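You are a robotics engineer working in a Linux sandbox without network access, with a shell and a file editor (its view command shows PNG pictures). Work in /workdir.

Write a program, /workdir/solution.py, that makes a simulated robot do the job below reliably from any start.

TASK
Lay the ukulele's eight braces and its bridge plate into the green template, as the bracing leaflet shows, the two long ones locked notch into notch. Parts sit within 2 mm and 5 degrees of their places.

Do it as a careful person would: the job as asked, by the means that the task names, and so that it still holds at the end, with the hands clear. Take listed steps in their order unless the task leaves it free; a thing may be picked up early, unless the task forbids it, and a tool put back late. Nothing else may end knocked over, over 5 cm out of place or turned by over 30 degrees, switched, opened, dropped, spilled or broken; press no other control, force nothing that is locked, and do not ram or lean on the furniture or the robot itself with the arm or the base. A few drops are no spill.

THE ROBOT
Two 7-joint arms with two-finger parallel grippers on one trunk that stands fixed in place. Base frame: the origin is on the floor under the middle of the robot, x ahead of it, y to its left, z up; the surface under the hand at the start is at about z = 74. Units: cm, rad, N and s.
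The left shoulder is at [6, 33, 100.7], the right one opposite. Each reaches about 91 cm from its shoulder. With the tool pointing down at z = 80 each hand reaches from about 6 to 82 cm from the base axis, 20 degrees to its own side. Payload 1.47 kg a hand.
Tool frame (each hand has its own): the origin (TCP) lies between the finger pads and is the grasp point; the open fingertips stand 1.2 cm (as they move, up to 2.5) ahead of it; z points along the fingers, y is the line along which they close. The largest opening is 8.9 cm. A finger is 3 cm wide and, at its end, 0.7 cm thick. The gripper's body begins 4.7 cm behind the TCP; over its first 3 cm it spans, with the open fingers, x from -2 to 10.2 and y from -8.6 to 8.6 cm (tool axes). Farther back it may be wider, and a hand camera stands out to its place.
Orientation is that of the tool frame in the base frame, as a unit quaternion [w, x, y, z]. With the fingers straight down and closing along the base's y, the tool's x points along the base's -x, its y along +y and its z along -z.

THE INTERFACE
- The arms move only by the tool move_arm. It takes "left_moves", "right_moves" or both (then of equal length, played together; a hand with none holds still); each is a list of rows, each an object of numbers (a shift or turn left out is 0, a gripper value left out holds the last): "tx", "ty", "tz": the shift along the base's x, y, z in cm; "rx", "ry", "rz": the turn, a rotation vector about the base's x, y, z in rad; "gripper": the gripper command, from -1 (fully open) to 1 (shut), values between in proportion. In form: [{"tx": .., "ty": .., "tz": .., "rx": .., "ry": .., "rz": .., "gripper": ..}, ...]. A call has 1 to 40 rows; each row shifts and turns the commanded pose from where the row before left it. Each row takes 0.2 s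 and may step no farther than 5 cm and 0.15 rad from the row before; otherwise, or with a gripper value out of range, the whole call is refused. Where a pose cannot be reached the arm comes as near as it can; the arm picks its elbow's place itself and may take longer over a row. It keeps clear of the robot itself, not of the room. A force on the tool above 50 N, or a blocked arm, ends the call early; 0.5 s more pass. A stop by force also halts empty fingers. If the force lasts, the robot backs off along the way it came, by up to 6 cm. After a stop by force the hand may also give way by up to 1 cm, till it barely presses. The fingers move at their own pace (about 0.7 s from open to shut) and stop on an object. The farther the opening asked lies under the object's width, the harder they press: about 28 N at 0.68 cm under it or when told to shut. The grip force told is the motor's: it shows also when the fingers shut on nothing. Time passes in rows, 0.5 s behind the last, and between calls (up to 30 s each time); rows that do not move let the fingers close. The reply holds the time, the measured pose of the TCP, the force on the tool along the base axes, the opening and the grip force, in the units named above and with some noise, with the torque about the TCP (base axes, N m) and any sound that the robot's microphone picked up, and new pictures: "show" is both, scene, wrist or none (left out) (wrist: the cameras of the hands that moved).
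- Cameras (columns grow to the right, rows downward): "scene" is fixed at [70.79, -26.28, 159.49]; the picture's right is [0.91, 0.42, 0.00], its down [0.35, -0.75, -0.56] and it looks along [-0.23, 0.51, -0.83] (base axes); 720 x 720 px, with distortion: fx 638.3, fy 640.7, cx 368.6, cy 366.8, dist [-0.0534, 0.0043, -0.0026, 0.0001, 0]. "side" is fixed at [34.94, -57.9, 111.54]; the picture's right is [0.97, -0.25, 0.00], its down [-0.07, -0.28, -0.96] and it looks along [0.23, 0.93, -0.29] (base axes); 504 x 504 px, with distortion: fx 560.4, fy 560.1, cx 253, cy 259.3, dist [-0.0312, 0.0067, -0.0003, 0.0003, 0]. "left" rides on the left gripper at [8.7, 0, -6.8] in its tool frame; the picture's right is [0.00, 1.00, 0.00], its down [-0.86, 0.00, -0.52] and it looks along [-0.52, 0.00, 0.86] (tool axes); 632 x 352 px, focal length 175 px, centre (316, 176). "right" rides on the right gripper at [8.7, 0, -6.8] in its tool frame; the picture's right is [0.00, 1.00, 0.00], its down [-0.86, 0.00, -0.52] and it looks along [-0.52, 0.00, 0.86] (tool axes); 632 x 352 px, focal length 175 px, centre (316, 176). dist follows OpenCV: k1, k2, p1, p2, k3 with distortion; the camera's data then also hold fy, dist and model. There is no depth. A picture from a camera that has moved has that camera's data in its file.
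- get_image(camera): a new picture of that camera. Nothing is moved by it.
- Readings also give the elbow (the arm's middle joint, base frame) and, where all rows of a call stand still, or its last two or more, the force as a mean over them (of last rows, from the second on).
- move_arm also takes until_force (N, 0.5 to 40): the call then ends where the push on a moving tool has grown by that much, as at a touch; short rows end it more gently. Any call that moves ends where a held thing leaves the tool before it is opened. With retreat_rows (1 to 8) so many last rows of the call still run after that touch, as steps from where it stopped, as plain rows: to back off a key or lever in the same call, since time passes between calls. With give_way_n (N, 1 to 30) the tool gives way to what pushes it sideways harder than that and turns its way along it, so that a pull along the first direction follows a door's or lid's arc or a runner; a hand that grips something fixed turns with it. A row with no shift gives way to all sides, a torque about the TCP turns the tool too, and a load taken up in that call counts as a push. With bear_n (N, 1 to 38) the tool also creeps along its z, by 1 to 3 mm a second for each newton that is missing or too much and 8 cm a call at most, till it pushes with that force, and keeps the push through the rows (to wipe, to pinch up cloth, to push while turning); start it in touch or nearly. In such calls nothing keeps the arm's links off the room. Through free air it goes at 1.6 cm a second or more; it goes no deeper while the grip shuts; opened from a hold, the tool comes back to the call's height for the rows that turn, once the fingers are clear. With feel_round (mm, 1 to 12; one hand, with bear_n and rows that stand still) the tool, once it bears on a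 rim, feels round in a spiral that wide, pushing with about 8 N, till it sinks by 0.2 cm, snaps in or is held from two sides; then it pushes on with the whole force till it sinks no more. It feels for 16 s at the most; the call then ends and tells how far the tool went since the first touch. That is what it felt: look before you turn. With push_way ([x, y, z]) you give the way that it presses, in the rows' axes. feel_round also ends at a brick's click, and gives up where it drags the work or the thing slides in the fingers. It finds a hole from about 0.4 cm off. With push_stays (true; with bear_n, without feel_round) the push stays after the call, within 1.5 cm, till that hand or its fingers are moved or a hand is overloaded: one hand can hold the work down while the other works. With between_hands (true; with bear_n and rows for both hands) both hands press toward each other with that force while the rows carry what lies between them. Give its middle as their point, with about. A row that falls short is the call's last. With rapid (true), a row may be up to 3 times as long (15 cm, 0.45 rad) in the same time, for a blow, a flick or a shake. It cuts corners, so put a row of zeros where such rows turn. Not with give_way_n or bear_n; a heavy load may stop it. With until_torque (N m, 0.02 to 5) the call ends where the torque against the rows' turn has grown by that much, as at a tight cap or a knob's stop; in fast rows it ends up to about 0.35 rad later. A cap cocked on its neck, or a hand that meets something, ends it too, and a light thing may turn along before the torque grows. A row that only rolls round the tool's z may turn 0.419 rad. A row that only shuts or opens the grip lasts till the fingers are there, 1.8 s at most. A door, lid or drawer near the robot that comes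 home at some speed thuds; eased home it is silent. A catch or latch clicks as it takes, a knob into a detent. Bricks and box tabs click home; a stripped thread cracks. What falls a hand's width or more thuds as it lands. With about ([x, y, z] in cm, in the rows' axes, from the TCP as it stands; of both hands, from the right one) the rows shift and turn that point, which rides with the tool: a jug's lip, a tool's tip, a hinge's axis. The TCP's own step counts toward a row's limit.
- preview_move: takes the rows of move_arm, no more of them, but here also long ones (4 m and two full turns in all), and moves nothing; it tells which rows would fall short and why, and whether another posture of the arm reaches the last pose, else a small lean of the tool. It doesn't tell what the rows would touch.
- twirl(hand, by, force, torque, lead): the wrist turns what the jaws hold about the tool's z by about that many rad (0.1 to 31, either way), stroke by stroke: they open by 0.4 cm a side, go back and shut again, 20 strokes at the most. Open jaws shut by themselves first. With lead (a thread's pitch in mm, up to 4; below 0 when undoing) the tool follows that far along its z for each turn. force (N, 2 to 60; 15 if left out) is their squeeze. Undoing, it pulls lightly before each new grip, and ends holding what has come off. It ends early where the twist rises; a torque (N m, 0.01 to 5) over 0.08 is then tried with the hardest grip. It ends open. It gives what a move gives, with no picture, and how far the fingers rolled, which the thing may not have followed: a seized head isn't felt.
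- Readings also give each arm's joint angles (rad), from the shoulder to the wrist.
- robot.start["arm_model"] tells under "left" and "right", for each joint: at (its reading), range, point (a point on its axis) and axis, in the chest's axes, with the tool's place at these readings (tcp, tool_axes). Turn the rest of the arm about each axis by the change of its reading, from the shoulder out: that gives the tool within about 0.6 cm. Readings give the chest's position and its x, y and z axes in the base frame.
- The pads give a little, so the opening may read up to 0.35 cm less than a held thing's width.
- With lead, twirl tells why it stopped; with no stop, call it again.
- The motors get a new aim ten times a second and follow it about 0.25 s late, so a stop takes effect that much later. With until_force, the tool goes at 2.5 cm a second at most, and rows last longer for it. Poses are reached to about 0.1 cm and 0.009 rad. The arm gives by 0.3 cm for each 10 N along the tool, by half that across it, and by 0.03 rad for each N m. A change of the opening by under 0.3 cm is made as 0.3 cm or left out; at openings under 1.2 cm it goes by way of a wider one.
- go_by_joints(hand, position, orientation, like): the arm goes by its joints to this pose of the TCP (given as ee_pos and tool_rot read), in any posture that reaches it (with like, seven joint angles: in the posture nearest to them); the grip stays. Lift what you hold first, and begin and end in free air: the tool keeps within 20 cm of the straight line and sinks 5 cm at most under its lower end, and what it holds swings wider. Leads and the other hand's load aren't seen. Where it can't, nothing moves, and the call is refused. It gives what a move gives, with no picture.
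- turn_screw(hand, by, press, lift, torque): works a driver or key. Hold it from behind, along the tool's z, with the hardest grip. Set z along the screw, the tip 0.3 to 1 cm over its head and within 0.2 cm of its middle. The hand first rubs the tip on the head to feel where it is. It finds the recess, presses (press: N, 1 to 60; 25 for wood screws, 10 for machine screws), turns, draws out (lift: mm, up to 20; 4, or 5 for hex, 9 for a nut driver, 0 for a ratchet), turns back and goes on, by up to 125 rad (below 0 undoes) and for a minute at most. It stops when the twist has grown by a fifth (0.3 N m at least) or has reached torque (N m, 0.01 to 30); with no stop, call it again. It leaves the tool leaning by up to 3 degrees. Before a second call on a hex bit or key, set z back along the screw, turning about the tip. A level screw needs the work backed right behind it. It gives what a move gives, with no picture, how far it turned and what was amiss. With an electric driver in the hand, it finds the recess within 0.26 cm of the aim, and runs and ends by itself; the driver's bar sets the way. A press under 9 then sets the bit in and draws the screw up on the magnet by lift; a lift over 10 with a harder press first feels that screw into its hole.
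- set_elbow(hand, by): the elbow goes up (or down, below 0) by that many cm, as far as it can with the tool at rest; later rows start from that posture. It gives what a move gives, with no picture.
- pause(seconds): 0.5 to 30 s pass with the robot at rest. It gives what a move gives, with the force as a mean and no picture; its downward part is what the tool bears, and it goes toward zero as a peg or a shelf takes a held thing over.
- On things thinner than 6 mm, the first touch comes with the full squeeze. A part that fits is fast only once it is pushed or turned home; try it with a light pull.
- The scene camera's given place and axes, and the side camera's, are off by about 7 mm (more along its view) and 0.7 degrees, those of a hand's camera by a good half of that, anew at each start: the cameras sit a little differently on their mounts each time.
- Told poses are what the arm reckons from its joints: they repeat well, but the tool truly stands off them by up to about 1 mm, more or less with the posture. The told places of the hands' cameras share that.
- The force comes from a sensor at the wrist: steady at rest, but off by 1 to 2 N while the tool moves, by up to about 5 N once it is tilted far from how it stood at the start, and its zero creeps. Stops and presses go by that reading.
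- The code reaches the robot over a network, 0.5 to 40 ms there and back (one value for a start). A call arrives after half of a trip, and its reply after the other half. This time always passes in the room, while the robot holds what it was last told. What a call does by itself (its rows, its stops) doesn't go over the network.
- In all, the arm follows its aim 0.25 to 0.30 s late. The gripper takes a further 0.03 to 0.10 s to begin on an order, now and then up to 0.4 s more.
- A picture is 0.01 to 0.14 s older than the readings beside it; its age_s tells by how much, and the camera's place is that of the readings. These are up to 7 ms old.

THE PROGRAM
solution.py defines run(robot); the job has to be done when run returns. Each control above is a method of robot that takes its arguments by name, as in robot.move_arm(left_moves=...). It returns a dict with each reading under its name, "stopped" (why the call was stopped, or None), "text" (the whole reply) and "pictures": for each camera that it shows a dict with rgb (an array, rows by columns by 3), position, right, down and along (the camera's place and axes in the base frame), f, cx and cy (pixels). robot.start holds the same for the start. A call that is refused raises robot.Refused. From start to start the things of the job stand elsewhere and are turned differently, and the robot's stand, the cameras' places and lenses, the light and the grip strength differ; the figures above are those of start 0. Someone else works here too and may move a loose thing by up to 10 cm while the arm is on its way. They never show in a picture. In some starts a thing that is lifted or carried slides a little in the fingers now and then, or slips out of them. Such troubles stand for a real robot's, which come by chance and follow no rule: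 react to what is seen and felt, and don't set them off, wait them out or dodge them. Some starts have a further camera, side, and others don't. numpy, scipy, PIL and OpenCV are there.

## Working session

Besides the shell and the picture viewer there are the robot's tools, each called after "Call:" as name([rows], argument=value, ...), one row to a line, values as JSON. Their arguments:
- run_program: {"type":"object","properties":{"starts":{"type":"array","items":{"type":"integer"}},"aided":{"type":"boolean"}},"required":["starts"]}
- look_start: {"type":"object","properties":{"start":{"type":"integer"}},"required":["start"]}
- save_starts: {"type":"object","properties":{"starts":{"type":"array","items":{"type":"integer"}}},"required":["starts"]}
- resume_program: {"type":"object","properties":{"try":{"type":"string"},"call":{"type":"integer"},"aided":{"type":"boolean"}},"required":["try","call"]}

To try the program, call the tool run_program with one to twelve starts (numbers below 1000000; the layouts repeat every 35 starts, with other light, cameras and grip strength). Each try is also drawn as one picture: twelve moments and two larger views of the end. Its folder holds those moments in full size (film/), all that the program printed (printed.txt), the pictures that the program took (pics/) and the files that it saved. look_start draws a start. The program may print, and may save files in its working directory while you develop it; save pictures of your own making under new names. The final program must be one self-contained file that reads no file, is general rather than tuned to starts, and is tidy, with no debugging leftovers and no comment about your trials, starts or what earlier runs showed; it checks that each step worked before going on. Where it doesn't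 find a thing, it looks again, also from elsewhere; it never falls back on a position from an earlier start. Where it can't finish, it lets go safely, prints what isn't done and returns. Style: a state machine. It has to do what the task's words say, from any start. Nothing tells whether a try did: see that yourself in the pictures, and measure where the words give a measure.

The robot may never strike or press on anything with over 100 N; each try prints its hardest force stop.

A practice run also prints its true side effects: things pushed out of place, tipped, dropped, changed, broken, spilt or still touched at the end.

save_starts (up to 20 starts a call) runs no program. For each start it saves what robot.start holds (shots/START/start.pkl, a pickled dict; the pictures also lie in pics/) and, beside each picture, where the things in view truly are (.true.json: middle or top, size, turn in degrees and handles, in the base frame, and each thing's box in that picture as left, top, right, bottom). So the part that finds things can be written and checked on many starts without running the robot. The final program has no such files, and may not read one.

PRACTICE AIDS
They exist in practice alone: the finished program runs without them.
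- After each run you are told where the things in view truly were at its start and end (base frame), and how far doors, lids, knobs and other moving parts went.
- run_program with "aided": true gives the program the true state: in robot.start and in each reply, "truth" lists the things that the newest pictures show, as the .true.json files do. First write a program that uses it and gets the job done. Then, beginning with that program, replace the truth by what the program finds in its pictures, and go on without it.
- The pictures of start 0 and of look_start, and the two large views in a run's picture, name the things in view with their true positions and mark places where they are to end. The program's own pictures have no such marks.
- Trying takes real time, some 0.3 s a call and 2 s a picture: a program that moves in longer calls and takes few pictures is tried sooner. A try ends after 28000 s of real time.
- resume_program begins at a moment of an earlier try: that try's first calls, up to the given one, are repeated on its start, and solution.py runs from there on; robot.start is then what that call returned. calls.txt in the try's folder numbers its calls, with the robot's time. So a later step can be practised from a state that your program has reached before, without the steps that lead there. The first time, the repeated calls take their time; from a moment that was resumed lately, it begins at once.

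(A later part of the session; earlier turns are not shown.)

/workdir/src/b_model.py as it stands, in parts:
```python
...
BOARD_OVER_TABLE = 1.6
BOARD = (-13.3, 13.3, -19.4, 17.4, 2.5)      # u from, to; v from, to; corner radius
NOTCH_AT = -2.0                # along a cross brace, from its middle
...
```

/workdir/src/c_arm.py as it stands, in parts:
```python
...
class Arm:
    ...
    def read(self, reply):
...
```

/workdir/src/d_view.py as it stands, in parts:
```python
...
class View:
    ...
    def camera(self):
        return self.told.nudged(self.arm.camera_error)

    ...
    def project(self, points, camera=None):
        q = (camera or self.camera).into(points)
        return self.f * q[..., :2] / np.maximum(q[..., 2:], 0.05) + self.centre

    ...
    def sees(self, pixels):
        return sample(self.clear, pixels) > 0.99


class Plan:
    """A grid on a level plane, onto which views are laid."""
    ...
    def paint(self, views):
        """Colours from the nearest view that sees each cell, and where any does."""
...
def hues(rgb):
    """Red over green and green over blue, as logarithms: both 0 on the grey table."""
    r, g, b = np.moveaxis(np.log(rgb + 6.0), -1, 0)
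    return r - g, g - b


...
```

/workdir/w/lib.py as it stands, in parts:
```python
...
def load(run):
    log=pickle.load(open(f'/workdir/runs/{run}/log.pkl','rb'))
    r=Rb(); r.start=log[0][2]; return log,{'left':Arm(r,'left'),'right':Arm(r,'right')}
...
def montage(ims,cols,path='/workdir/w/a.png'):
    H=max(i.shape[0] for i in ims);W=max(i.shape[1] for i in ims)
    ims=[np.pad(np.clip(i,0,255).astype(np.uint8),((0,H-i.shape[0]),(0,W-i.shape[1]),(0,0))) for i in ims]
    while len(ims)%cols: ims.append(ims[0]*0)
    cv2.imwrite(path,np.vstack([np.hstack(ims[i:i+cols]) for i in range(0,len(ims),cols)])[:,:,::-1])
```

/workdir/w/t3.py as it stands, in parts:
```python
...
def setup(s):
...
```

```bash
cd /workdir; cat src/f_room.py src/g_plan.py src/dev_log.py src/x_survey.py; cat w/lib.py w/t3.py w/cam.py
```

```text
# ---------------------------------------------------------------- the room

LEAFLET = (19.3, 21.0, 26.5)   # how far its top leans back, half its width, its height


def find_leaflet(views, template, z):
    """The middle of the leaflet's foot, by the contrast along its white border; None if unseen."""
    back, half, height = LEAFLET
    rise = np.array([back, 0.0, height]) / np.hypot(back, height)
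    foot = np.outer(np.linspace(-half + 1, half - 1, 12), [0, 1, 0])
    inner, outer = [foot + 0.35 * rise], [foot - [0.4, 0, 0]]
    for side in (-1, 1):
        edge = np.outer(np.linspace(0.7, 7.0, 8), rise) + [0, side * half, 0]
        inner.append(edge - [0, 0.3 * side, 0])
        outer.append(edge + [0, 0.4 * side, 0])
    feet = Plan(template.origin[0] + 12, template.origin[0] + 22, template.origin[1] - 20, template.origin[1] + 15, z, 0.25)
    places, best = feet.points.reshape(-1, 1, 3), (0.15, None)
    for yaw in rad(np.arange(-4, 4.1)):
        total = weight = 0.0
        for view in views:
            white = np.log(view.rgb.min(-1) + 6)
            a, b = (view.project(places + np.vstack(points) @ about_z(yaw).T) for points in (inner, outer))
            seen = view.sees(a) & view.sees(b)
            total, weight = total + np.clip(sample(white, a) - sample(white, b), -0.4, 0.4) * seen, weight + seen
        score = (total / np.maximum(weight, 1)).mean(1)
        if score.max() > best[0]:
            best = (score.max(), Frame(places[score.argmax(), 0], about_z(yaw)))
    return best[1]


def find_wall(view, template, z):
    """The y at which the grey table ends at the wall; None if the view does not show it."""
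    x, y, _ = template.origin
    plan = Plan(x - 25, x + 25, y + 20, y + 50, z, 0.25)
    colours, seen = plan.paint([view])
    rows = np.flatnonzero(seen.mean(1) > 0.7)
    warm = np.array([np.percentile(sum(hues(colours[row][seen[row]])), 20) for row in rows])
    steps = [np.median(warm[i:i + 12]) + warm[i] - np.median(warm[i - 12:i]) - warm[i - 1]
             for i in range(12, len(warm) - 5)]
    if not steps or max(steps) < 0.1:
        return None
    return float(plan.place([0, rows[12 + int(np.argmax(steps))]])[1])


@dataclass
class Room:
    """The fixed things round the job."""
    template: Frame
    wall: float                # y of the table's edge at the wall on the left
    leaflet: Frame

    @property
    def table(self):
        return self.template.origin[2] - TEMPLATE_OVER_TABLE

    def table_mask(self, view):
        """1 where a view shows the table, and not the hand, the board, the leaflet or the walls."""
        u0, u1, v0, v1, radius = BOARD
        ring = np.array([unit(a) for a in rad(np.arange(0, 360, 15) + 0.01)])
        ring = ring * (radius + 0.1) + np.where(ring > 0, [u1 - radius, v1 - radius], [u0 + radius, v0 + radius])
        board = np.vstack([flat(ring, z - TEMPLATE_OVER_TABLE) for z in (0.0, BOARD_OVER_TABLE)])
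        back, half, height = LEAFLET
        leaflet = np.array([(x, y, z) for x, z in ((-0.3, 0), (back, height + 0.5), (back + 1, 0))
                            for y in (-half - 0.4, half + 0.4)])
        table = np.array([(x, y, self.table) for x in (22.0, 96.0) for y in (self.wall - 90, self.wall - 0.2)])
        hidden = view.covered(self.template.out(board)) | view.covered(self.leaflet.out(leaflet))
        return view.clear * view.covered(table) * (1 - hidden)

    def clearance(self, points, things):
        """The least distance of the points from the board, the wall, the leaflet and the things."""
        beside, over = outside_board(self.template, points), points[..., 2] - self.table
        x, y, z = np.moveaxis(self.leaflet.into(points), -1, 0)
        back, half, height = LEAFLET
        face = (z * back - x * height) / np.hypot(back, height)
        gaps = [np.maximum(beside, over - BOARD_OVER_TABLE),
                np.maximum(beside + 0.6, over - TEMPLATE_OVER_TABLE),
                self.wall + 0.35 - points[..., 1],
                np.maximum(np.maximum(face, np.abs(y) - half), z - height) - 0.4]
        return float(min(gap.min() for gap in gaps + [thing.distance(points) for thing in things]))


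# ---------------------------------------------------------------- choosing grasps

def block(xs, ys, zs):
    return np.array(list(product(xs, ys, zs)), float)


def finger_points(opening):
    """The fingertips, in the tool frame."""
    tip, half = tip_ahead(opening), opening / 2
    return block(np.linspace(-1.5, 1.5, 7), (-half - 0.7, -half, half, half + 0.7), (tip, tip - 0.6))


@lru_cache(None)
def hand_points(opening):
    """The surface of the hand with its camera, in the tool frame."""
    tip, half = tip_ahead(opening), opening / 2
    across, widest = np.linspace(-1.5, 1.5, 5), 5.1 + 0.8 * half
    pieces = [finger_points(opening)]
    for y, z in ((half + 1.3, tip - 1.2), (half + 1.3, tip - 2.4), (half + 1.7, tip - 3.8),
                 ((half + 1.7 + widest) / 2, tip - 5.0), (widest, tip - 6.2), (widest, tip - 7.5)):
        pieces.append(block(across, (-y, y), (z,)))
    pieces.append(block((-2.2, 2.2), (-5.3, 0, 5.3), (-4.7, -8.0)))
    pieces.append(block((-5.7,), (-2.5, 2.5), (-7.5, -13.0)))
    pieces.append(block((7.0, 10.6), (-2.3, 2.3), (-5.0, -9.0)))
    pieces += [flat(np.array([5.6 * unit(a) for a in rad(np.arange(0, 360, 30))]), z) for z in (-13.0, -19.0, -26.0)]
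    return np.vstack(pieces)


@dataclass
class Grasp:
    hand: str
    p: np.ndarray
    yaw: float
    tilt: tuple
    opening: float
    direct: bool = False       # whether the part can go from it straight into its slot

    @property
    def frame(self):
        return Frame(self.p, attitude(self.yaw, self.tilt))

    def backed_off(self, by):
        return self.p - by * self.frame.axes[:, 2]

    def reachable(self):
        return all(in_reach(self.hand, self.backed_off(by), self.yaw, self.tilt) for by in (0.0, LOOK_FROM))

    def clearance(self, room, things):
        return room.clearance(self.frame.out(hand_points(round(self.opening, 1))), things)

    def carried(self, source, target):
        """The same hold on a part that has gone from one level frame to another."""
        return replace(self, p=target.out(source.into(self.p)), yaw=self.yaw + target.yaw - source.yaw)


LOOK_FROM = 3.5                # how far back along its fingers the hand looks before it grasps


def plumb_grasp(part, hand, flip, along, gap, aside=0.0, higher=0.0):
    """Straight down across the part, with a gap on either side."""
    opening = part.kind.width + 2 * gap
    p = part.frame.out(np.array([along, aside, part.kind.grip_height + higher + tip_ahead(opening)]))
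    return Grasp(hand, p, part.frame.yaw + flip * np.pi, (0.0, 0.0), opening)


def leaning_grasp(part, hand, yaw, tilt, along, gap, lowest):
    """The fingers round the part at a lean, their lowest corner that high over its underside.

    None where too little of the part comes between them."""
    axes, points, opening = attitude(yaw, tilt), part.points(), part.kind.width + 2 * gap
    shares = np.linspace(0, 1, 6)[:, None, None]
    points = (points + shares * (flat(points[:, :2], part.frame.origin[2]) - points)).reshape(-1, 3)
    corner = np.array([-np.clip(4 * axes[2, 0], -1.2, 1.2), 0.0, tip_ahead(opening)])
    p = part.frame.out(np.array([along, 0.0, 0.3])) - axes @ corner
    for _ in range(3):
        short = part.frame.origin[2] + lowest - (finger_points(opening) @ axes[2]).min() - p[2]
        p = p + UP * short
        q = (points - p) @ axes
        q = q[(np.abs(q[:, 0]) < 1.6) & (q[:, 2] < tip_ahead(opening) + 0.1)]
        if len(q) < 4:
            return None
        opening = max(np.ptp(q[:, 1]), part.kind.width) + 2 * gap
        p = p + axes[:, 1] * (q[:, 1].max() + q[:, 1].min()) / 2
    p[2] = part.frame.origin[2] + lowest - (finger_points(opening) @ axes[2]).min()
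    q = (points - p) @ axes
    deep = q[(np.abs(q[:, 0]) < 1.4) & (q[:, 2] < tip_ahead(opening) - min(0.3, part.kind.height / 2))]
    sides = part.frame.into(deep @ axes.T + p)[:, 1]
    if len(deep) < 4 or np.ptp(sides) < 0.9 * part.kind.width:
        return None
    return Grasp(hand, p, yaw, tilt, float(opening))


def places_along(kind):
    """Where along a part it may be held, the best first."""
    limit = 0.3 if kind in (PLATE, FINGER) else kind.length / 2 - kind.scallop + 0.3 + (kind is NECK)
    places = [s for s in np.arange(-7.0, 7.1, 0.5) if abs(s) <= limit]
    return sorted((s for s in places if not (kind.notch and abs(s - NOTCH_AT) < 1.0)), key=abs)


def seat_of(room, slot):
    return room.template.then(Frame.level((slot.u, slot.v), -SLOT_DEPTH, slot.angle))


def seating(room, part, grasp, slot, laid):
    """The level frame in which the left hand, holding the part so, can lay it into the slot."""
    seat, best = seat_of(room, slot), None
    for frame in [seat] + [seat.nudged(np.array([0, 0, 0, 0, 0, np.pi]))] * (not part.kind.handed):
        there = grasp.carried(part.frame, frame)
        points = there.frame.out(hand_points(round(part.kind.width + 2 * RELEASE_GAP, 1)))
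        twist = abs(wrap(there.yaw - heading("left", there.p) - WRIST_MIDDLE))
        if there.reachable() and all(other.distance(points).min() > 0.3 for other in laid):
            best = min(best or (np.inf, None), (twist, frame), key=lambda entry: entry[0])


RELEASE_GAP = 0.35


def direct_grasp(room, part, slot, things, laid):
    """A plumb grasp by the left hand that also suits the slot."""
    if not part.upright:
        return None
    spare = max(0.0, part.kind.height - part.kind.grip_height - 0.55)
    options = []
    for (gap, need, cost), along, flip in product(((0.6, 0.35, 0), (0.4, 0.25, 3), (0.27, 0.14, 6)),
                                                  places_along(part.kind), (0, 1)):
        for aside, higher in ((0, 0), (0, spare), (0.1, spare), (-0.1, spare)):
            options.append((cost + abs(along) + 3 * higher + 10 * abs(aside), gap, need, along, flip, aside, higher))
    others = [thing for thing in things if thing.kind is not REST or part.kind is not PLATE]
    for _, gap, need, along, flip, aside, higher in sorted(options):
        grasp = plumb_grasp(part, "left", flip, along, gap, aside, higher)
        if grasp.reachable() and grasp.clearance(room, others) > need and seating(room, part, grasp, slot, laid):
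            return replace(grasp, direct=True)
    return None


def any_grasp(room, part, things):
    """The least leaning grasp, by either hand, that will do to move the part somewhere better."""
    options = []
    lows = (0.15, -0.45) if part.frame.origin[2] > room.table + 0.4 else (0.15, 0.45)
    for roll, pitch, turned in product(range(-30, 31, 5), range(-48, 49, 8), range(-30, 31, 10)):
        for gap, need, cost in ((0.5, 0.3, 0), (0.28, 0.12, 12)):
            options.append((abs(roll) + 0.4 * abs(pitch) + 0.7 * abs(turned) + cost, roll, pitch, turned, gap, need))
    for _, roll, pitch, turned, gap, need in sorted(options):
        for hand, flip in product(("right", "left"), (0, 1)):
            yaw, tilt = part.frame.yaw + flip * np.pi + rad(turned), (rad(roll), rad(pitch))
            axes = attitude(yaw, tilt)
            for along in places_along(part.kind):
                rough = Grasp(hand, part.frame.out(np.array([along, 0.0, 0.8])) - 2.5 * axes[:, 2], yaw, tilt, 1.2)
                if along % 1 or not in_reach(hand, rough.p, yaw, tilt, 1.5) or rough.clearance(room, []) < -1.5:
                    continue
                for lowest in lows:
                    grasp = leaning_grasp(part, hand, yaw, tilt, along, gap, lowest)
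                    others = [thing for thing in things if thing.kind is not REST or lowest < 0]
                    if grasp and grasp.reachable() and grasp.clearance(room, others) > need:
                        return grasp
    return None




# ---- development only
import pickle as _pk, traceback as _tb
class _Proxy:
    def __init__(s, r):
        s.r = r; s.start = r.start; s.Refused = r.Refused; s.log = [('start', {}, dict(r.start), '')]; s.tag = ''
    def __getattr__(s, n):
        f = getattr(s.r, n)
        def g(**k):
            o = f(**k); s.log.append((n, k, dict(o), s.tag)); return o
        return g
_run = run
def run(robot):
    p = _Proxy(robot)
    try:
        _run(p)
    finally:
        _pk.dump(p.log, open('log.pkl', 'wb'))
def say(a,tag):
    a.robot.log[-1]=a.robot.log[-1][:3]+(tag,)
    if a.reply['stopped'] or np.linalg.norm(a.p-a.aim)>.3: print(tag,a.reply['time'],a.p,np.round(a.p-a.aim,2),a.joints,a.reply[a.hand+'_elbow'],(a.reply['stopped'] or '')[:90])
def look(a,cam,yaw,pitch,tag):
    tilt=(0,rad(pitch)); yaw=rad(yaw)
    a.move((np.array(cam)-attitude(yaw,tilt)@[8.7,0,-6.8],yaw,tilt),show='wrist',rest=1); say(a,tag); return View(a)
def run(robot):
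    L,R=Arm(robot,'left'),Arm(robot,'right')
    T=find_template([View(L)],76.26); x,y,_=T.origin
    R.set_posture([45,-22,98],rad(-90)); say(R,'park')
    L.set_posture([50,y,98],rad(-90)); say(L,'post')
    look(L,[x-2,y+27,100],-90,20,'sL')
    look(L,[x-22,y+22,100],-135,20,'sL')
    look(L,[x-22,y-3,100],-180,20,'sL')
    look(L,[x+2,y-17,100],-225,20,'sL')
    look(L,[x-6,y-6,95],-310,0,'c')
    look(L,[x+6,y-6,95],-225,0,'c')
    look(L,[x+3,y,97],-180,25,'c')
    look(L,[x+6,y+5,95],-135,0,'c')
    look(L,[x-6,y+5,95],-45,0,'c')
    L.move(([x+7,y+3,81],rad(-135),(0,0)),opening=0)
    L.move(([x+7,y+3,79.4],))
    L.move(([x+7,y+3,78.0],),step=.12,until_force=3,rest=0); z=L.p[2]; f=L.force[2]
    L.move(([x-12,y+10,98],),opening=8.9)
    print('touch',z-tip_ahead(0),f)
    look(R,[44,-3,100],-90,20,'sR')
    look(R,[54,y-14,98],-90,20,'cR')
    look(R,[56,y-16,96],-135,25,'cR')
    look(R,[76,-6,97],-160,20,'sR')
    look(R,[62,-10,100],-90,20,'sR')
import sys,time,pickle,glob,os
sys.path.insert(0,'/workdir/w')
exec(''.join(open(f).read() for f in sorted(glob.glob('/workdir/src/[a-h]_*.py')) if not f.endswith('dev_log.py')))
np.set_printoptions(linewidth=200,precision=3,suppress=True)
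class Rb: pass
def load(run):
    log=pickle.load(open(f'/workdir/runs/{run}/log.pkl','rb'))
    r=Rb(); r.start=log[0][2]; return log,{'left':Arm(r,'left'),'right':Arm(r,'right')}
def views(log,arms,tags=None):
    out=[]
    for i,(n,k,o,tag) in enumerate(log):
        for h in o.get('pictures',{}):
            if h in arms and (tags is None or tag in tags):
                arms[h].read(o); v=View(arms[h]); v.tag=tag; v.index=i; v.truth=o.get('truth'); out.append(v)
    return out
def montage(ims,cols,path='/workdir/w/a.png'):
    H=max(i.shape[0] for i in ims);W=max(i.shape[1] for i in ims)
    ims=[np.pad(np.clip(i,0,255).astype(np.uint8),((0,H-i.shape[0]),(0,W-i.shape[1]),(0,0))) for i in ims]
    while len(ims)%cols: ims.append(ims[0]*0)
    cv2.imwrite(path,np.vstack([np.hstack(ims[i:i+cols]) for i in range(0,len(ims),cols)])[:,:,::-1])
exec(open('/workdir/w/lib.py').read())
def setup(s):
    log,A=load(f'009_start{s}'); L,R=A['left'],A['right']
    V=views(log,A)
    for a in (L,R):
        v=[v for v in V if v.arm is a and v.tag in('sL','sR')]
        pl=Plan(28,46,-10,50,74,.5); c,seen=pl.paint(v); m=np.median(c[seen],0); a.white_balance=(m.mean()/m).astype(np.float32)
    T=find_template(V[0] if V[0].arm is L else V[1],76.26)
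    T=calibrate([v for v in V if v.tag=='c'],T,[1,1,.001,1e-5,1e-5,.05])
    T2=calibrate([v for v in V if v.tag=='cR'],T,[.001,.001,.001,1e-5,1e-5,.0001])
    return views(log,A),T,A
if __name__=='__main__':
  for s in [0,3,4,5,6,11,18,30]:
    V,T,A=setup(s); cv=[v for v in V if v.tag=='c'];t0=time.time();lf=find_leaflet(cv[2:3]+cv[:1]+cv[4:],T,74);room=Room(T,find_wall([v for v in V if v.tag=='sL'][0],T,74),lf)
    print(s,room.wall-T.origin[1],lf.out(np.array([9.65,0,0])),np.degrees(lf.yaw),time.time()-t0)
    tr={(t['name'],tuple(t['centre'])):t for v in V for t in v.truth if 'centre' in t and any(w in t['name'] for w in('brace','bar','bridge'))}
    t0=time.time(); U=[v for v in V if v.tag]
    P=find_parts(U,room,(LOWER,NECK,TRANSVERSE,PLATE,LONG_TONE,SHORT_TONE,FINGER)); o=''
    for p in P:
        t=min(tr.values(),key=lambda t:np.linalg.norm(p.middle-t['centre'])); e=p.frame.axes.T@(p.middle-t['centre'])
        o+=f" | {p.kind.name[:5]}{'' if p.kind.name[:5]==t['name'][:5] else '/'+t['name'][:5]} {p.score:.2f} {e[0]:.2f} {e[1]:.2f} {np.degrees(wrap(p.frame.yaw-rad(t['yaw']),np.pi/2)):.0f}"
        if p.kind is LOWER: o+=f" N{notch_side(U,p,'top'):.2f},{notch_side(U,p,'under'):.2f}"
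    print('  ',len(P),round(time.time()-t0,1),o)
import numpy as np, cv2, pickle, json
def proj(c,P):
    P=np.asarray(P,float)-np.asarray(c['position'])
    x=P@np.asarray(c['right']);y=P@np.asarray(c['down']);z=P@np.asarray(c['along'])
    x=x/z;y=y/z
    if 'dist' in c:
        k1,k2,p1,p2,k3=c['dist'];r=x*x+y*y;g=1+k1*r+k2*r*r+k3*r**3
        x,y=x*g+2*p1*x*y+p2*(r+2*x*x),y*g+p1*(r+2*y*y)+2*p2*x*y
    return np.stack([c['f']*x+c['cx'],c.get('fy',c['f'])*y+c['cy']],-1)
def plane(c,o,u,v,w,h,s):
    a,b=np.meshgrid(np.arange(int(w*s))/s,np.arange(int(h*s))/s)
    P=np.asarray(o)+a[...,None]*np.asarray(u)+b[...,None]*np.asarray(v)
    q=proj(c,P).astype(np.float32)
    return cv2.remap(c['rgb'],q[...,0],q[...,1],cv2.INTER_CUBIC)
def start(s): return pickle.load(open(f'/workdir/shots/{s}/start.pkl','rb'))
def truth(s):
    return json.load(open(f'/workdir/shots/{s}/pics/000_scene.true.json'))['things']
```

View /workdir/start0/pics/000_scene.png

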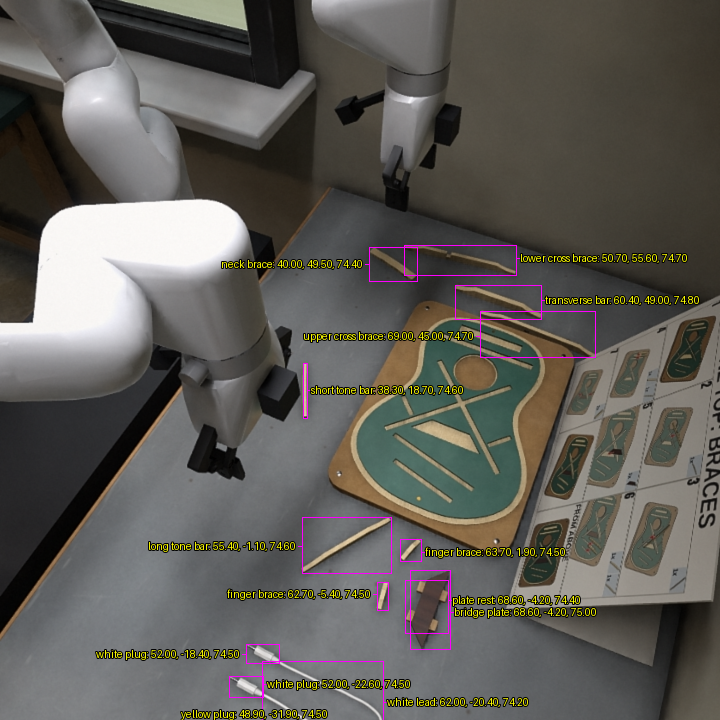

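```bash
cd /workdir; python3 -c "
import json
for t in json.load(open('shots/0/pics/000_scene.true.json'))['things']: print(t)
"; cat w/t6.py; ls shots | wc -l; ls shots/0/pics
```

```text
{'name': 'lower cross brace', 'centre': [50.7, 55.6, 74.7], 'size': [21.0, 0.7, 1.5], 'yaw': 7.0, 'tilt': 0, 'foot_top_z': [74.0, 75.5], 'box': [404, 245, 516, 275]}
{'name': 'upper cross brace', 'centre': [69.0, 45.0, 74.7], 'size': [21.0, 0.7, 1.5], 'yaw': -3.0, 'tilt': 0, 'foot_top_z': [74.0, 75.5], 'box': [480, 311, 595, 357]}
{'name': 'transverse bar', 'centre': [60.4, 49.0, 74.8], 'size': [15.8, 0.9, 1.6], 'yaw': 0.0, 'tilt': 0, 'foot_top_z': [74.0, 75.6], 'box': [455, 285, 541, 319]}
{'name': 'neck brace', 'centre': [40.0, 49.5, 74.4], 'size': [10.4, 1.4, 0.8], 'yaw': -17.0, 'tilt': 0, 'foot_top_z': [74.0, 74.8], 'box': [369, 247, 417, 281]}
{'name': 'long tone bar', 'centre': [55.4, -1.1, 74.6], 'size': [14.0, 0.6, 1.3], 'yaw': -124.0, 'tilt': 0, 'foot_top_z': [74.0, 75.3], 'box': [302, 517, 391, 573]}
{'name': 'short tone bar', 'centre': [38.3, 18.7, 74.6], 'size': [10.0, 0.6, 1.2], 'yaw': 118.0, 'tilt': 0, 'foot_top_z': [74.0, 75.2], 'box': [303, 363, 307, 418]}
{'name': 'finger brace', 'centre': [62.7, -5.4, 74.5], 'size': [3.6, 0.6, 1.0], 'yaw': 99.0, 'tilt': 0, 'foot_top_z': [74.0, 75.0], 'box': [377, 582, 388, 610]}
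{'name': 'finger brace', 'centre': [63.7, 1.9, 74.5], 'size': [3.6, 0.6, 1.0], 'yaw': 72.0, 'tilt': 0, 'foot_top_z': [74.0, 75.0], 'box': [400, 539, 421, 561]}
{'name': 'bridge plate', 'centre': [68.6, -4.2, 75.0], 'size': [2.4, 10.8, 0.4], 'yaw': 2.0, 'tilt': 0, 'foot_top_z': [74.8, 75.2], 'box': [410, 570, 450, 649]}
{'name': 'white plug', 'centre': [52.0, -18.4, 74.5], 'size': [1.0, 1.0, 4.7], 'yaw': 90.0, 'tilt': 90, 'foot_top_z': [74.0, 75.0], 'box': [246, 644, 279, 663]}
{'name': 'white plug', 'centre': [52.0, -22.6, 74.5], 'size': [1.0, 1.0, 4.7], 'yaw': 90.0, 'tilt': 90, 'foot_top_z': [74.0, 75.0], 'box': [229, 676, 263, 697]}
{'name': 'plate rest', 'centre': [68.6, -4.2, 74.4], 'size': [5.4, 4.0, 0.8], 'yaw': -88.0, 'tilt': 0, 'foot_top_z': [74.0, 74.8], 'box': [405, 580, 448, 633]}
{'name': 'white lead', 'centre': [62.0, -20.4, 74.2], 'corners': [[54.1, -18.4, 74.5], [54.1, -22.6, 74.5], [68.4, -21.8, 74.2], [68.7, -18.9, 74.2]], 'top_z': 74.5, 'box': [262, 661, 383, 746]}
{'name': 'yellow plug', 'centre': [48.9, -31.9, 74.5], 'size': [1.0, 1.0, 4.7], 'yaw': 0.0, 'tilt': 90, 'foot_top_z': [74.0, 75.0], 'box': [181, 730, 195, 744]}
{'name': 'yellow plug', 'centre': [53.1, -31.9, 74.5], 'size': [1.0, 1.0, 4.7], 'yaw': 0.0, 'tilt': 90, 'foot_top_z': [74.0, 75.0]}
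__name__='x'; exec(open('/workdir/w/t3.py').read())
ims=[]
for s,tag,i in [(0,'sL',0),(3,'sL',0),(3,'sR',2),(6,'sL',0),(11,'sR',2),(11,'c',2),(30,'sR',1),(11,'',0)]:
    V,T,A=setup(s); cv=[v for v in V if v.tag=='c']
    room=Room(T,find_wall([v for v in V if v.tag=='sL'][0],T,74),find_leaflet(cv[2:3]+cv[:1]+cv[4:],T,74))
    v=[v for v in V if v.tag==tag and (tag or v.arm.hand=='left')][i]; m=room.table_mask(v)
    im=np.clip(v.rgb*1.3*(0.55+.45*m[...,None])+(1-m[...,None])*[30,0,30],0,255).astype(np.uint8); im=cv2.resize(im,None,fx=1.5,fy=1.5,interpolation=cv2.INTER_CUBIC)
    for p in find_parts([v],room,(LOWER,NECK,TRANSVERSE,PLATE,LONG_TONE,SHORT_TONE,FINGER)):
        px=outline(v,p)[1]
        for q in px[::2]: cv2.circle(im,tuple(((q+.5)*1.5).astype(int)),0,(255,0,0),-1)
        cv2.putText(im,f'{p.kind.name[:3]}{p.score:.2f}',tuple((px[0]*1.5).astype(int)),0,.45,(255,255,0))
    ims.append(im)
montage(ims,2)
35
000_left.json
000_left.png
000_left.true.json
000_right.json
000_right.png
000_right.true.json
000_scene.json
000_scene.png
000_scene.true.json
000_side.json
000_side.png
000_side.true.json
```

```bash
cd /workdir; cat > w/t7.py <<'E'
__name__='x'; exec(open('/workdir/w/t3.py').read())
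ims=[]
for s in (4,5):
    V,T,A=setup(s); cv=[v for v in V if v.tag in('c',)]
    pl=Plan(T.origin[0]-16,T.origin[0]+16,T.origin[1]-22,T.origin[1]+20,75.6,0.05)
    c,seen=pl.paint(cv); im=np.clip(c*1.3,0,255).astype(np.uint8)
    for u in (-14,-13,13,14):
        x=int((u+16)/.05); im[::6,x]=(255,0,0)
    for v in (-20,-19,17,18):
        y=int((v+22)/.05); im[y,::6]=(255,0,0)
    ims.append(im[::-1])
    r,y=hues(c); w=r+y
    for nm,prof,o in (('u',w[int(10/.05):int(36/.05)].mean(0),-16),('v',w[:,int(8/.05):int(24/.05)].mean(1),-22)):
        d=np.diff(cv2.GaussianBlur(prof[None],(0,0),2)[0]); n=len(d)
        print(s,nm,o+.05*(np.argmax(d[:70])+.5),o+.05*(n-70+np.argmin(d[-70:])+.5))
montage(ims,2)
E
python3 w/t7.py
```

```text
4 u -13.975 14.025000000000002
4 v -20.125 17.725
5 u -13.975 13.975000000000001
5 v -20.125 17.775000000000006
```

View /workdir/w/a.png

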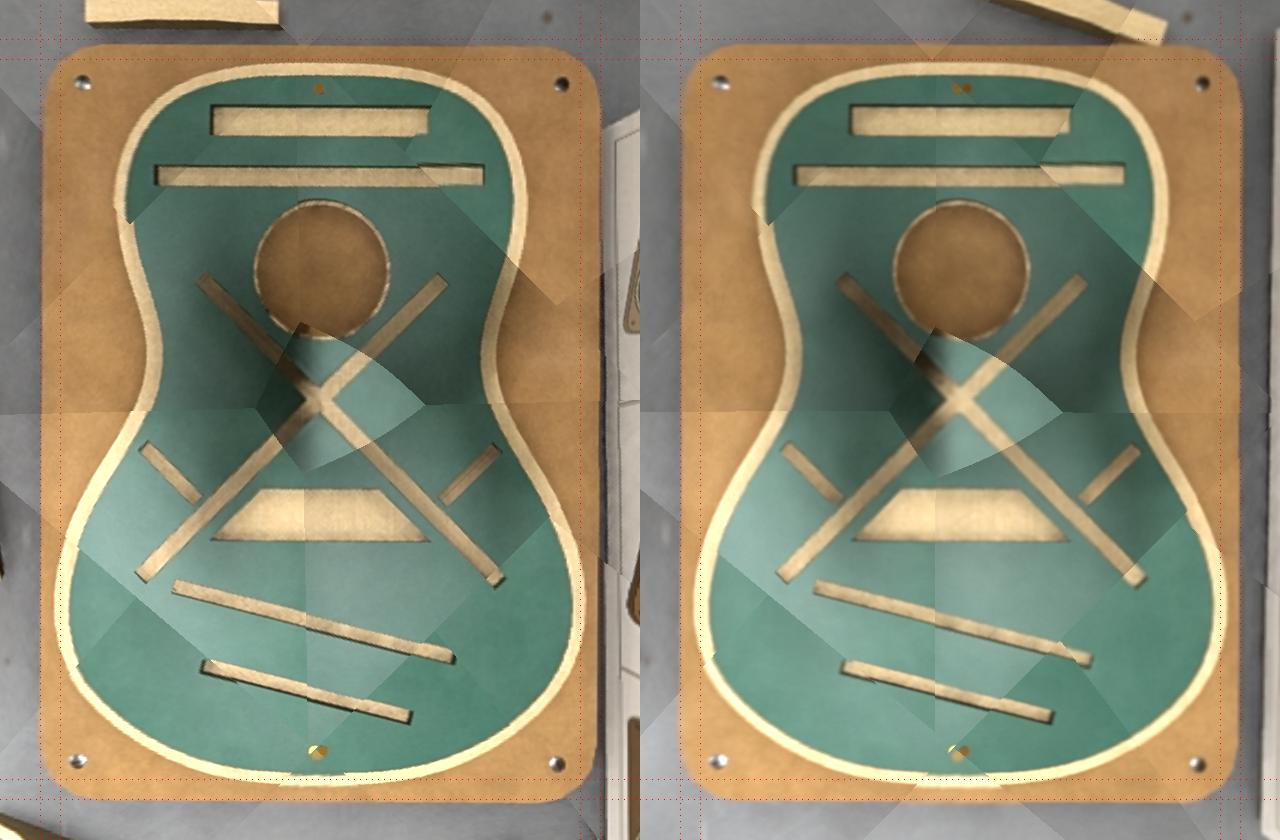

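```bash
cd /workdir; sed -i 's/^BOARD = (-13.3, 13.3, -19.4, 17.4, 2.5) /BOARD = (-13.9, 13.9, -20.05, 17.7, 3.0)/' src/b_model.py; grep -n "^BOARD =" src/b_model.py
cat > w/t8.py <<'E'
__name__='x'; exec(open('/workdir/w/t3.py').read())
ims=[]
for s in (0,3,4,5,6,11,18,30):
    V,T,A=setup(s); U=[v for v in V if v.tag]
    tr={(t['name'],tuple(t['centre'])):t for v in V for t in v.truth if 'centre' in t and any(w in t['name'] for w in('brace','bar','bridge'))}
    row=[]
    for t in tr.values():
        c=np.array(t['centre']); ok=[v for v in U if v.sees(v.project(c)[None,None])[0,0]]
        v=min(ok,key=lambda v:np.linalg.norm((v.camera.origin-c)[:2]))
        q=v.project(c); crop=cv2.getRectSubPix(v.raw,(44,36),tuple(map(float,q)))
        row.append(cv2.resize(crop,None,fx=3,fy=3,interpolation=cv2.INTER_NEAREST))
    ims+=(row+[row[0]*0]*9)[:9]
    print(s,A['left'].white_balance,A['right'].white_balance)
montage(ims,9)
E
python3 w/t8.py
```

```text
8:BOARD = (-13.9, 13.9, -20.05, 17.7, 3.0)     # u from, to; v from, to; corner radius
0 [1.019 1.002 0.98 ] [1.082 0.993 0.936]
3 [0.939 0.997 1.072] [1.01  0.998 0.992]
4 [0.972 0.997 1.033] [1.035 0.974 0.994]
5 [0.917 1.006 1.092] [0.984 0.988 1.03 ]
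6 [0.949 0.973 1.089] [0.933 0.97  1.114]
11 [0.973 0.988 1.041] [0.972 0.986 1.045]
18 [0.953 0.985 1.068] [0.954 0.974 1.08 ]
30 [0.998 0.975 1.029] [1.026 0.968 1.007]
```

View /workdir/w/a.png

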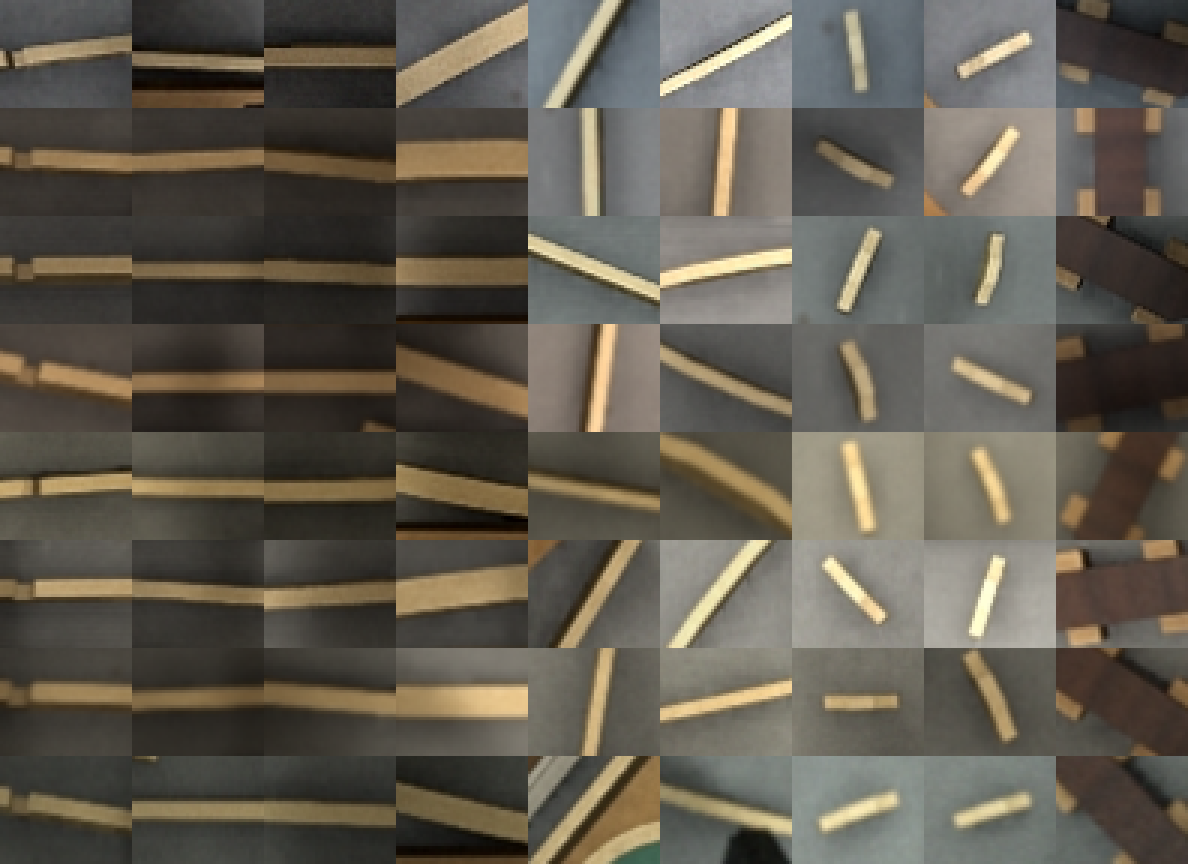

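```bash
cd /workdir; cat > w/t9.py <<'E'
__name__='x'; exec(open('/workdir/w/t3.py').read())
ims=[]
for s in (11,30):
    V,T,A=setup(s); 
    for tag,i in (('c',2),('sL',3),('sR',3),('c',3)):
        ims.append([v for v in V if v.tag==tag][i].rgb*1.2)
montage(ims,2)
E
python3 w/t9.py
```

```text
Traceback (most recent call last):
  File "/workdir/w/t9.py", line 6, in <module>
    ims.append([v for v in V if v.tag==tag][i].rgb*1.2)
               ~~~~~~~~~~~~~~~~~~~~~~~~~~~~^^^
IndexError: list index out of range
```

View /workdir/w/a.png

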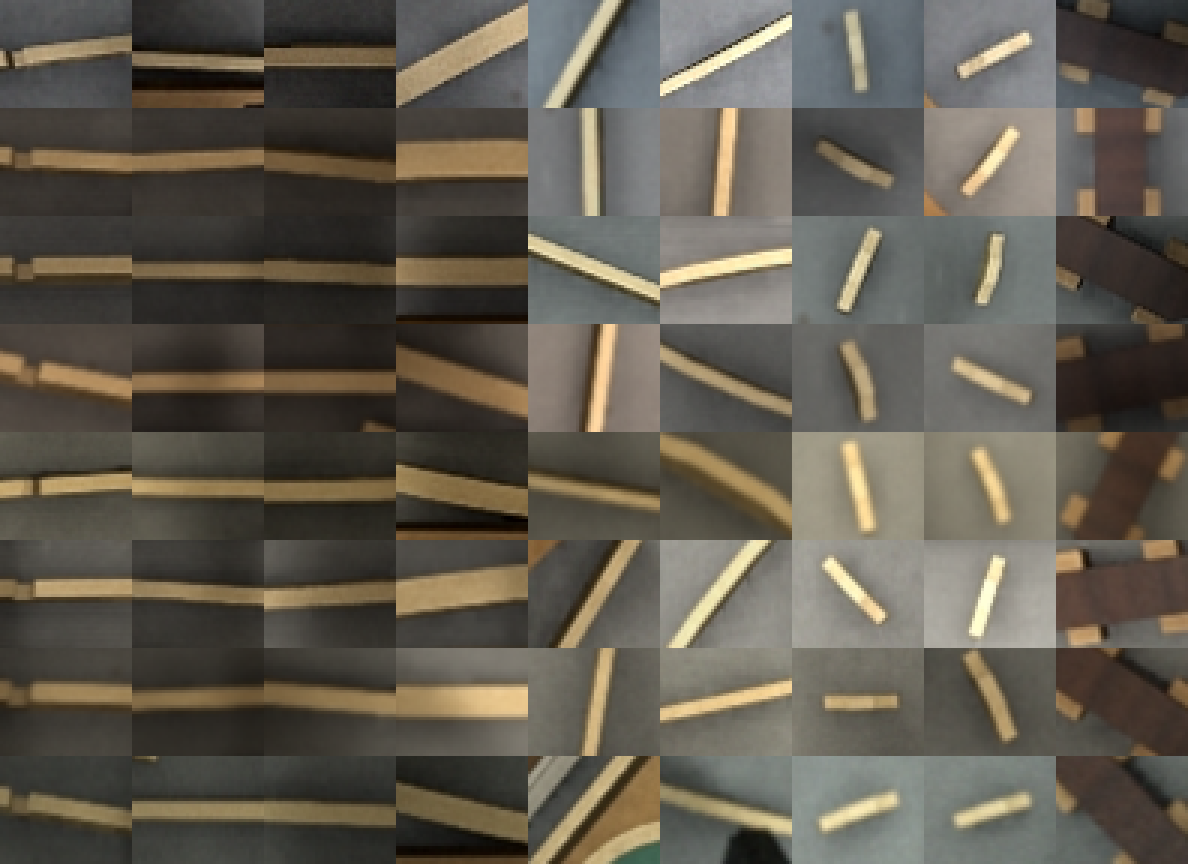

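```bash
cd /workdir; sed -i "s/('sR',3)/('sR',1)/; s/for s in (11,30)/for s in (11,)/" w/t9.py; python3 w/t9.py && echo ok
```

```text
ok
```

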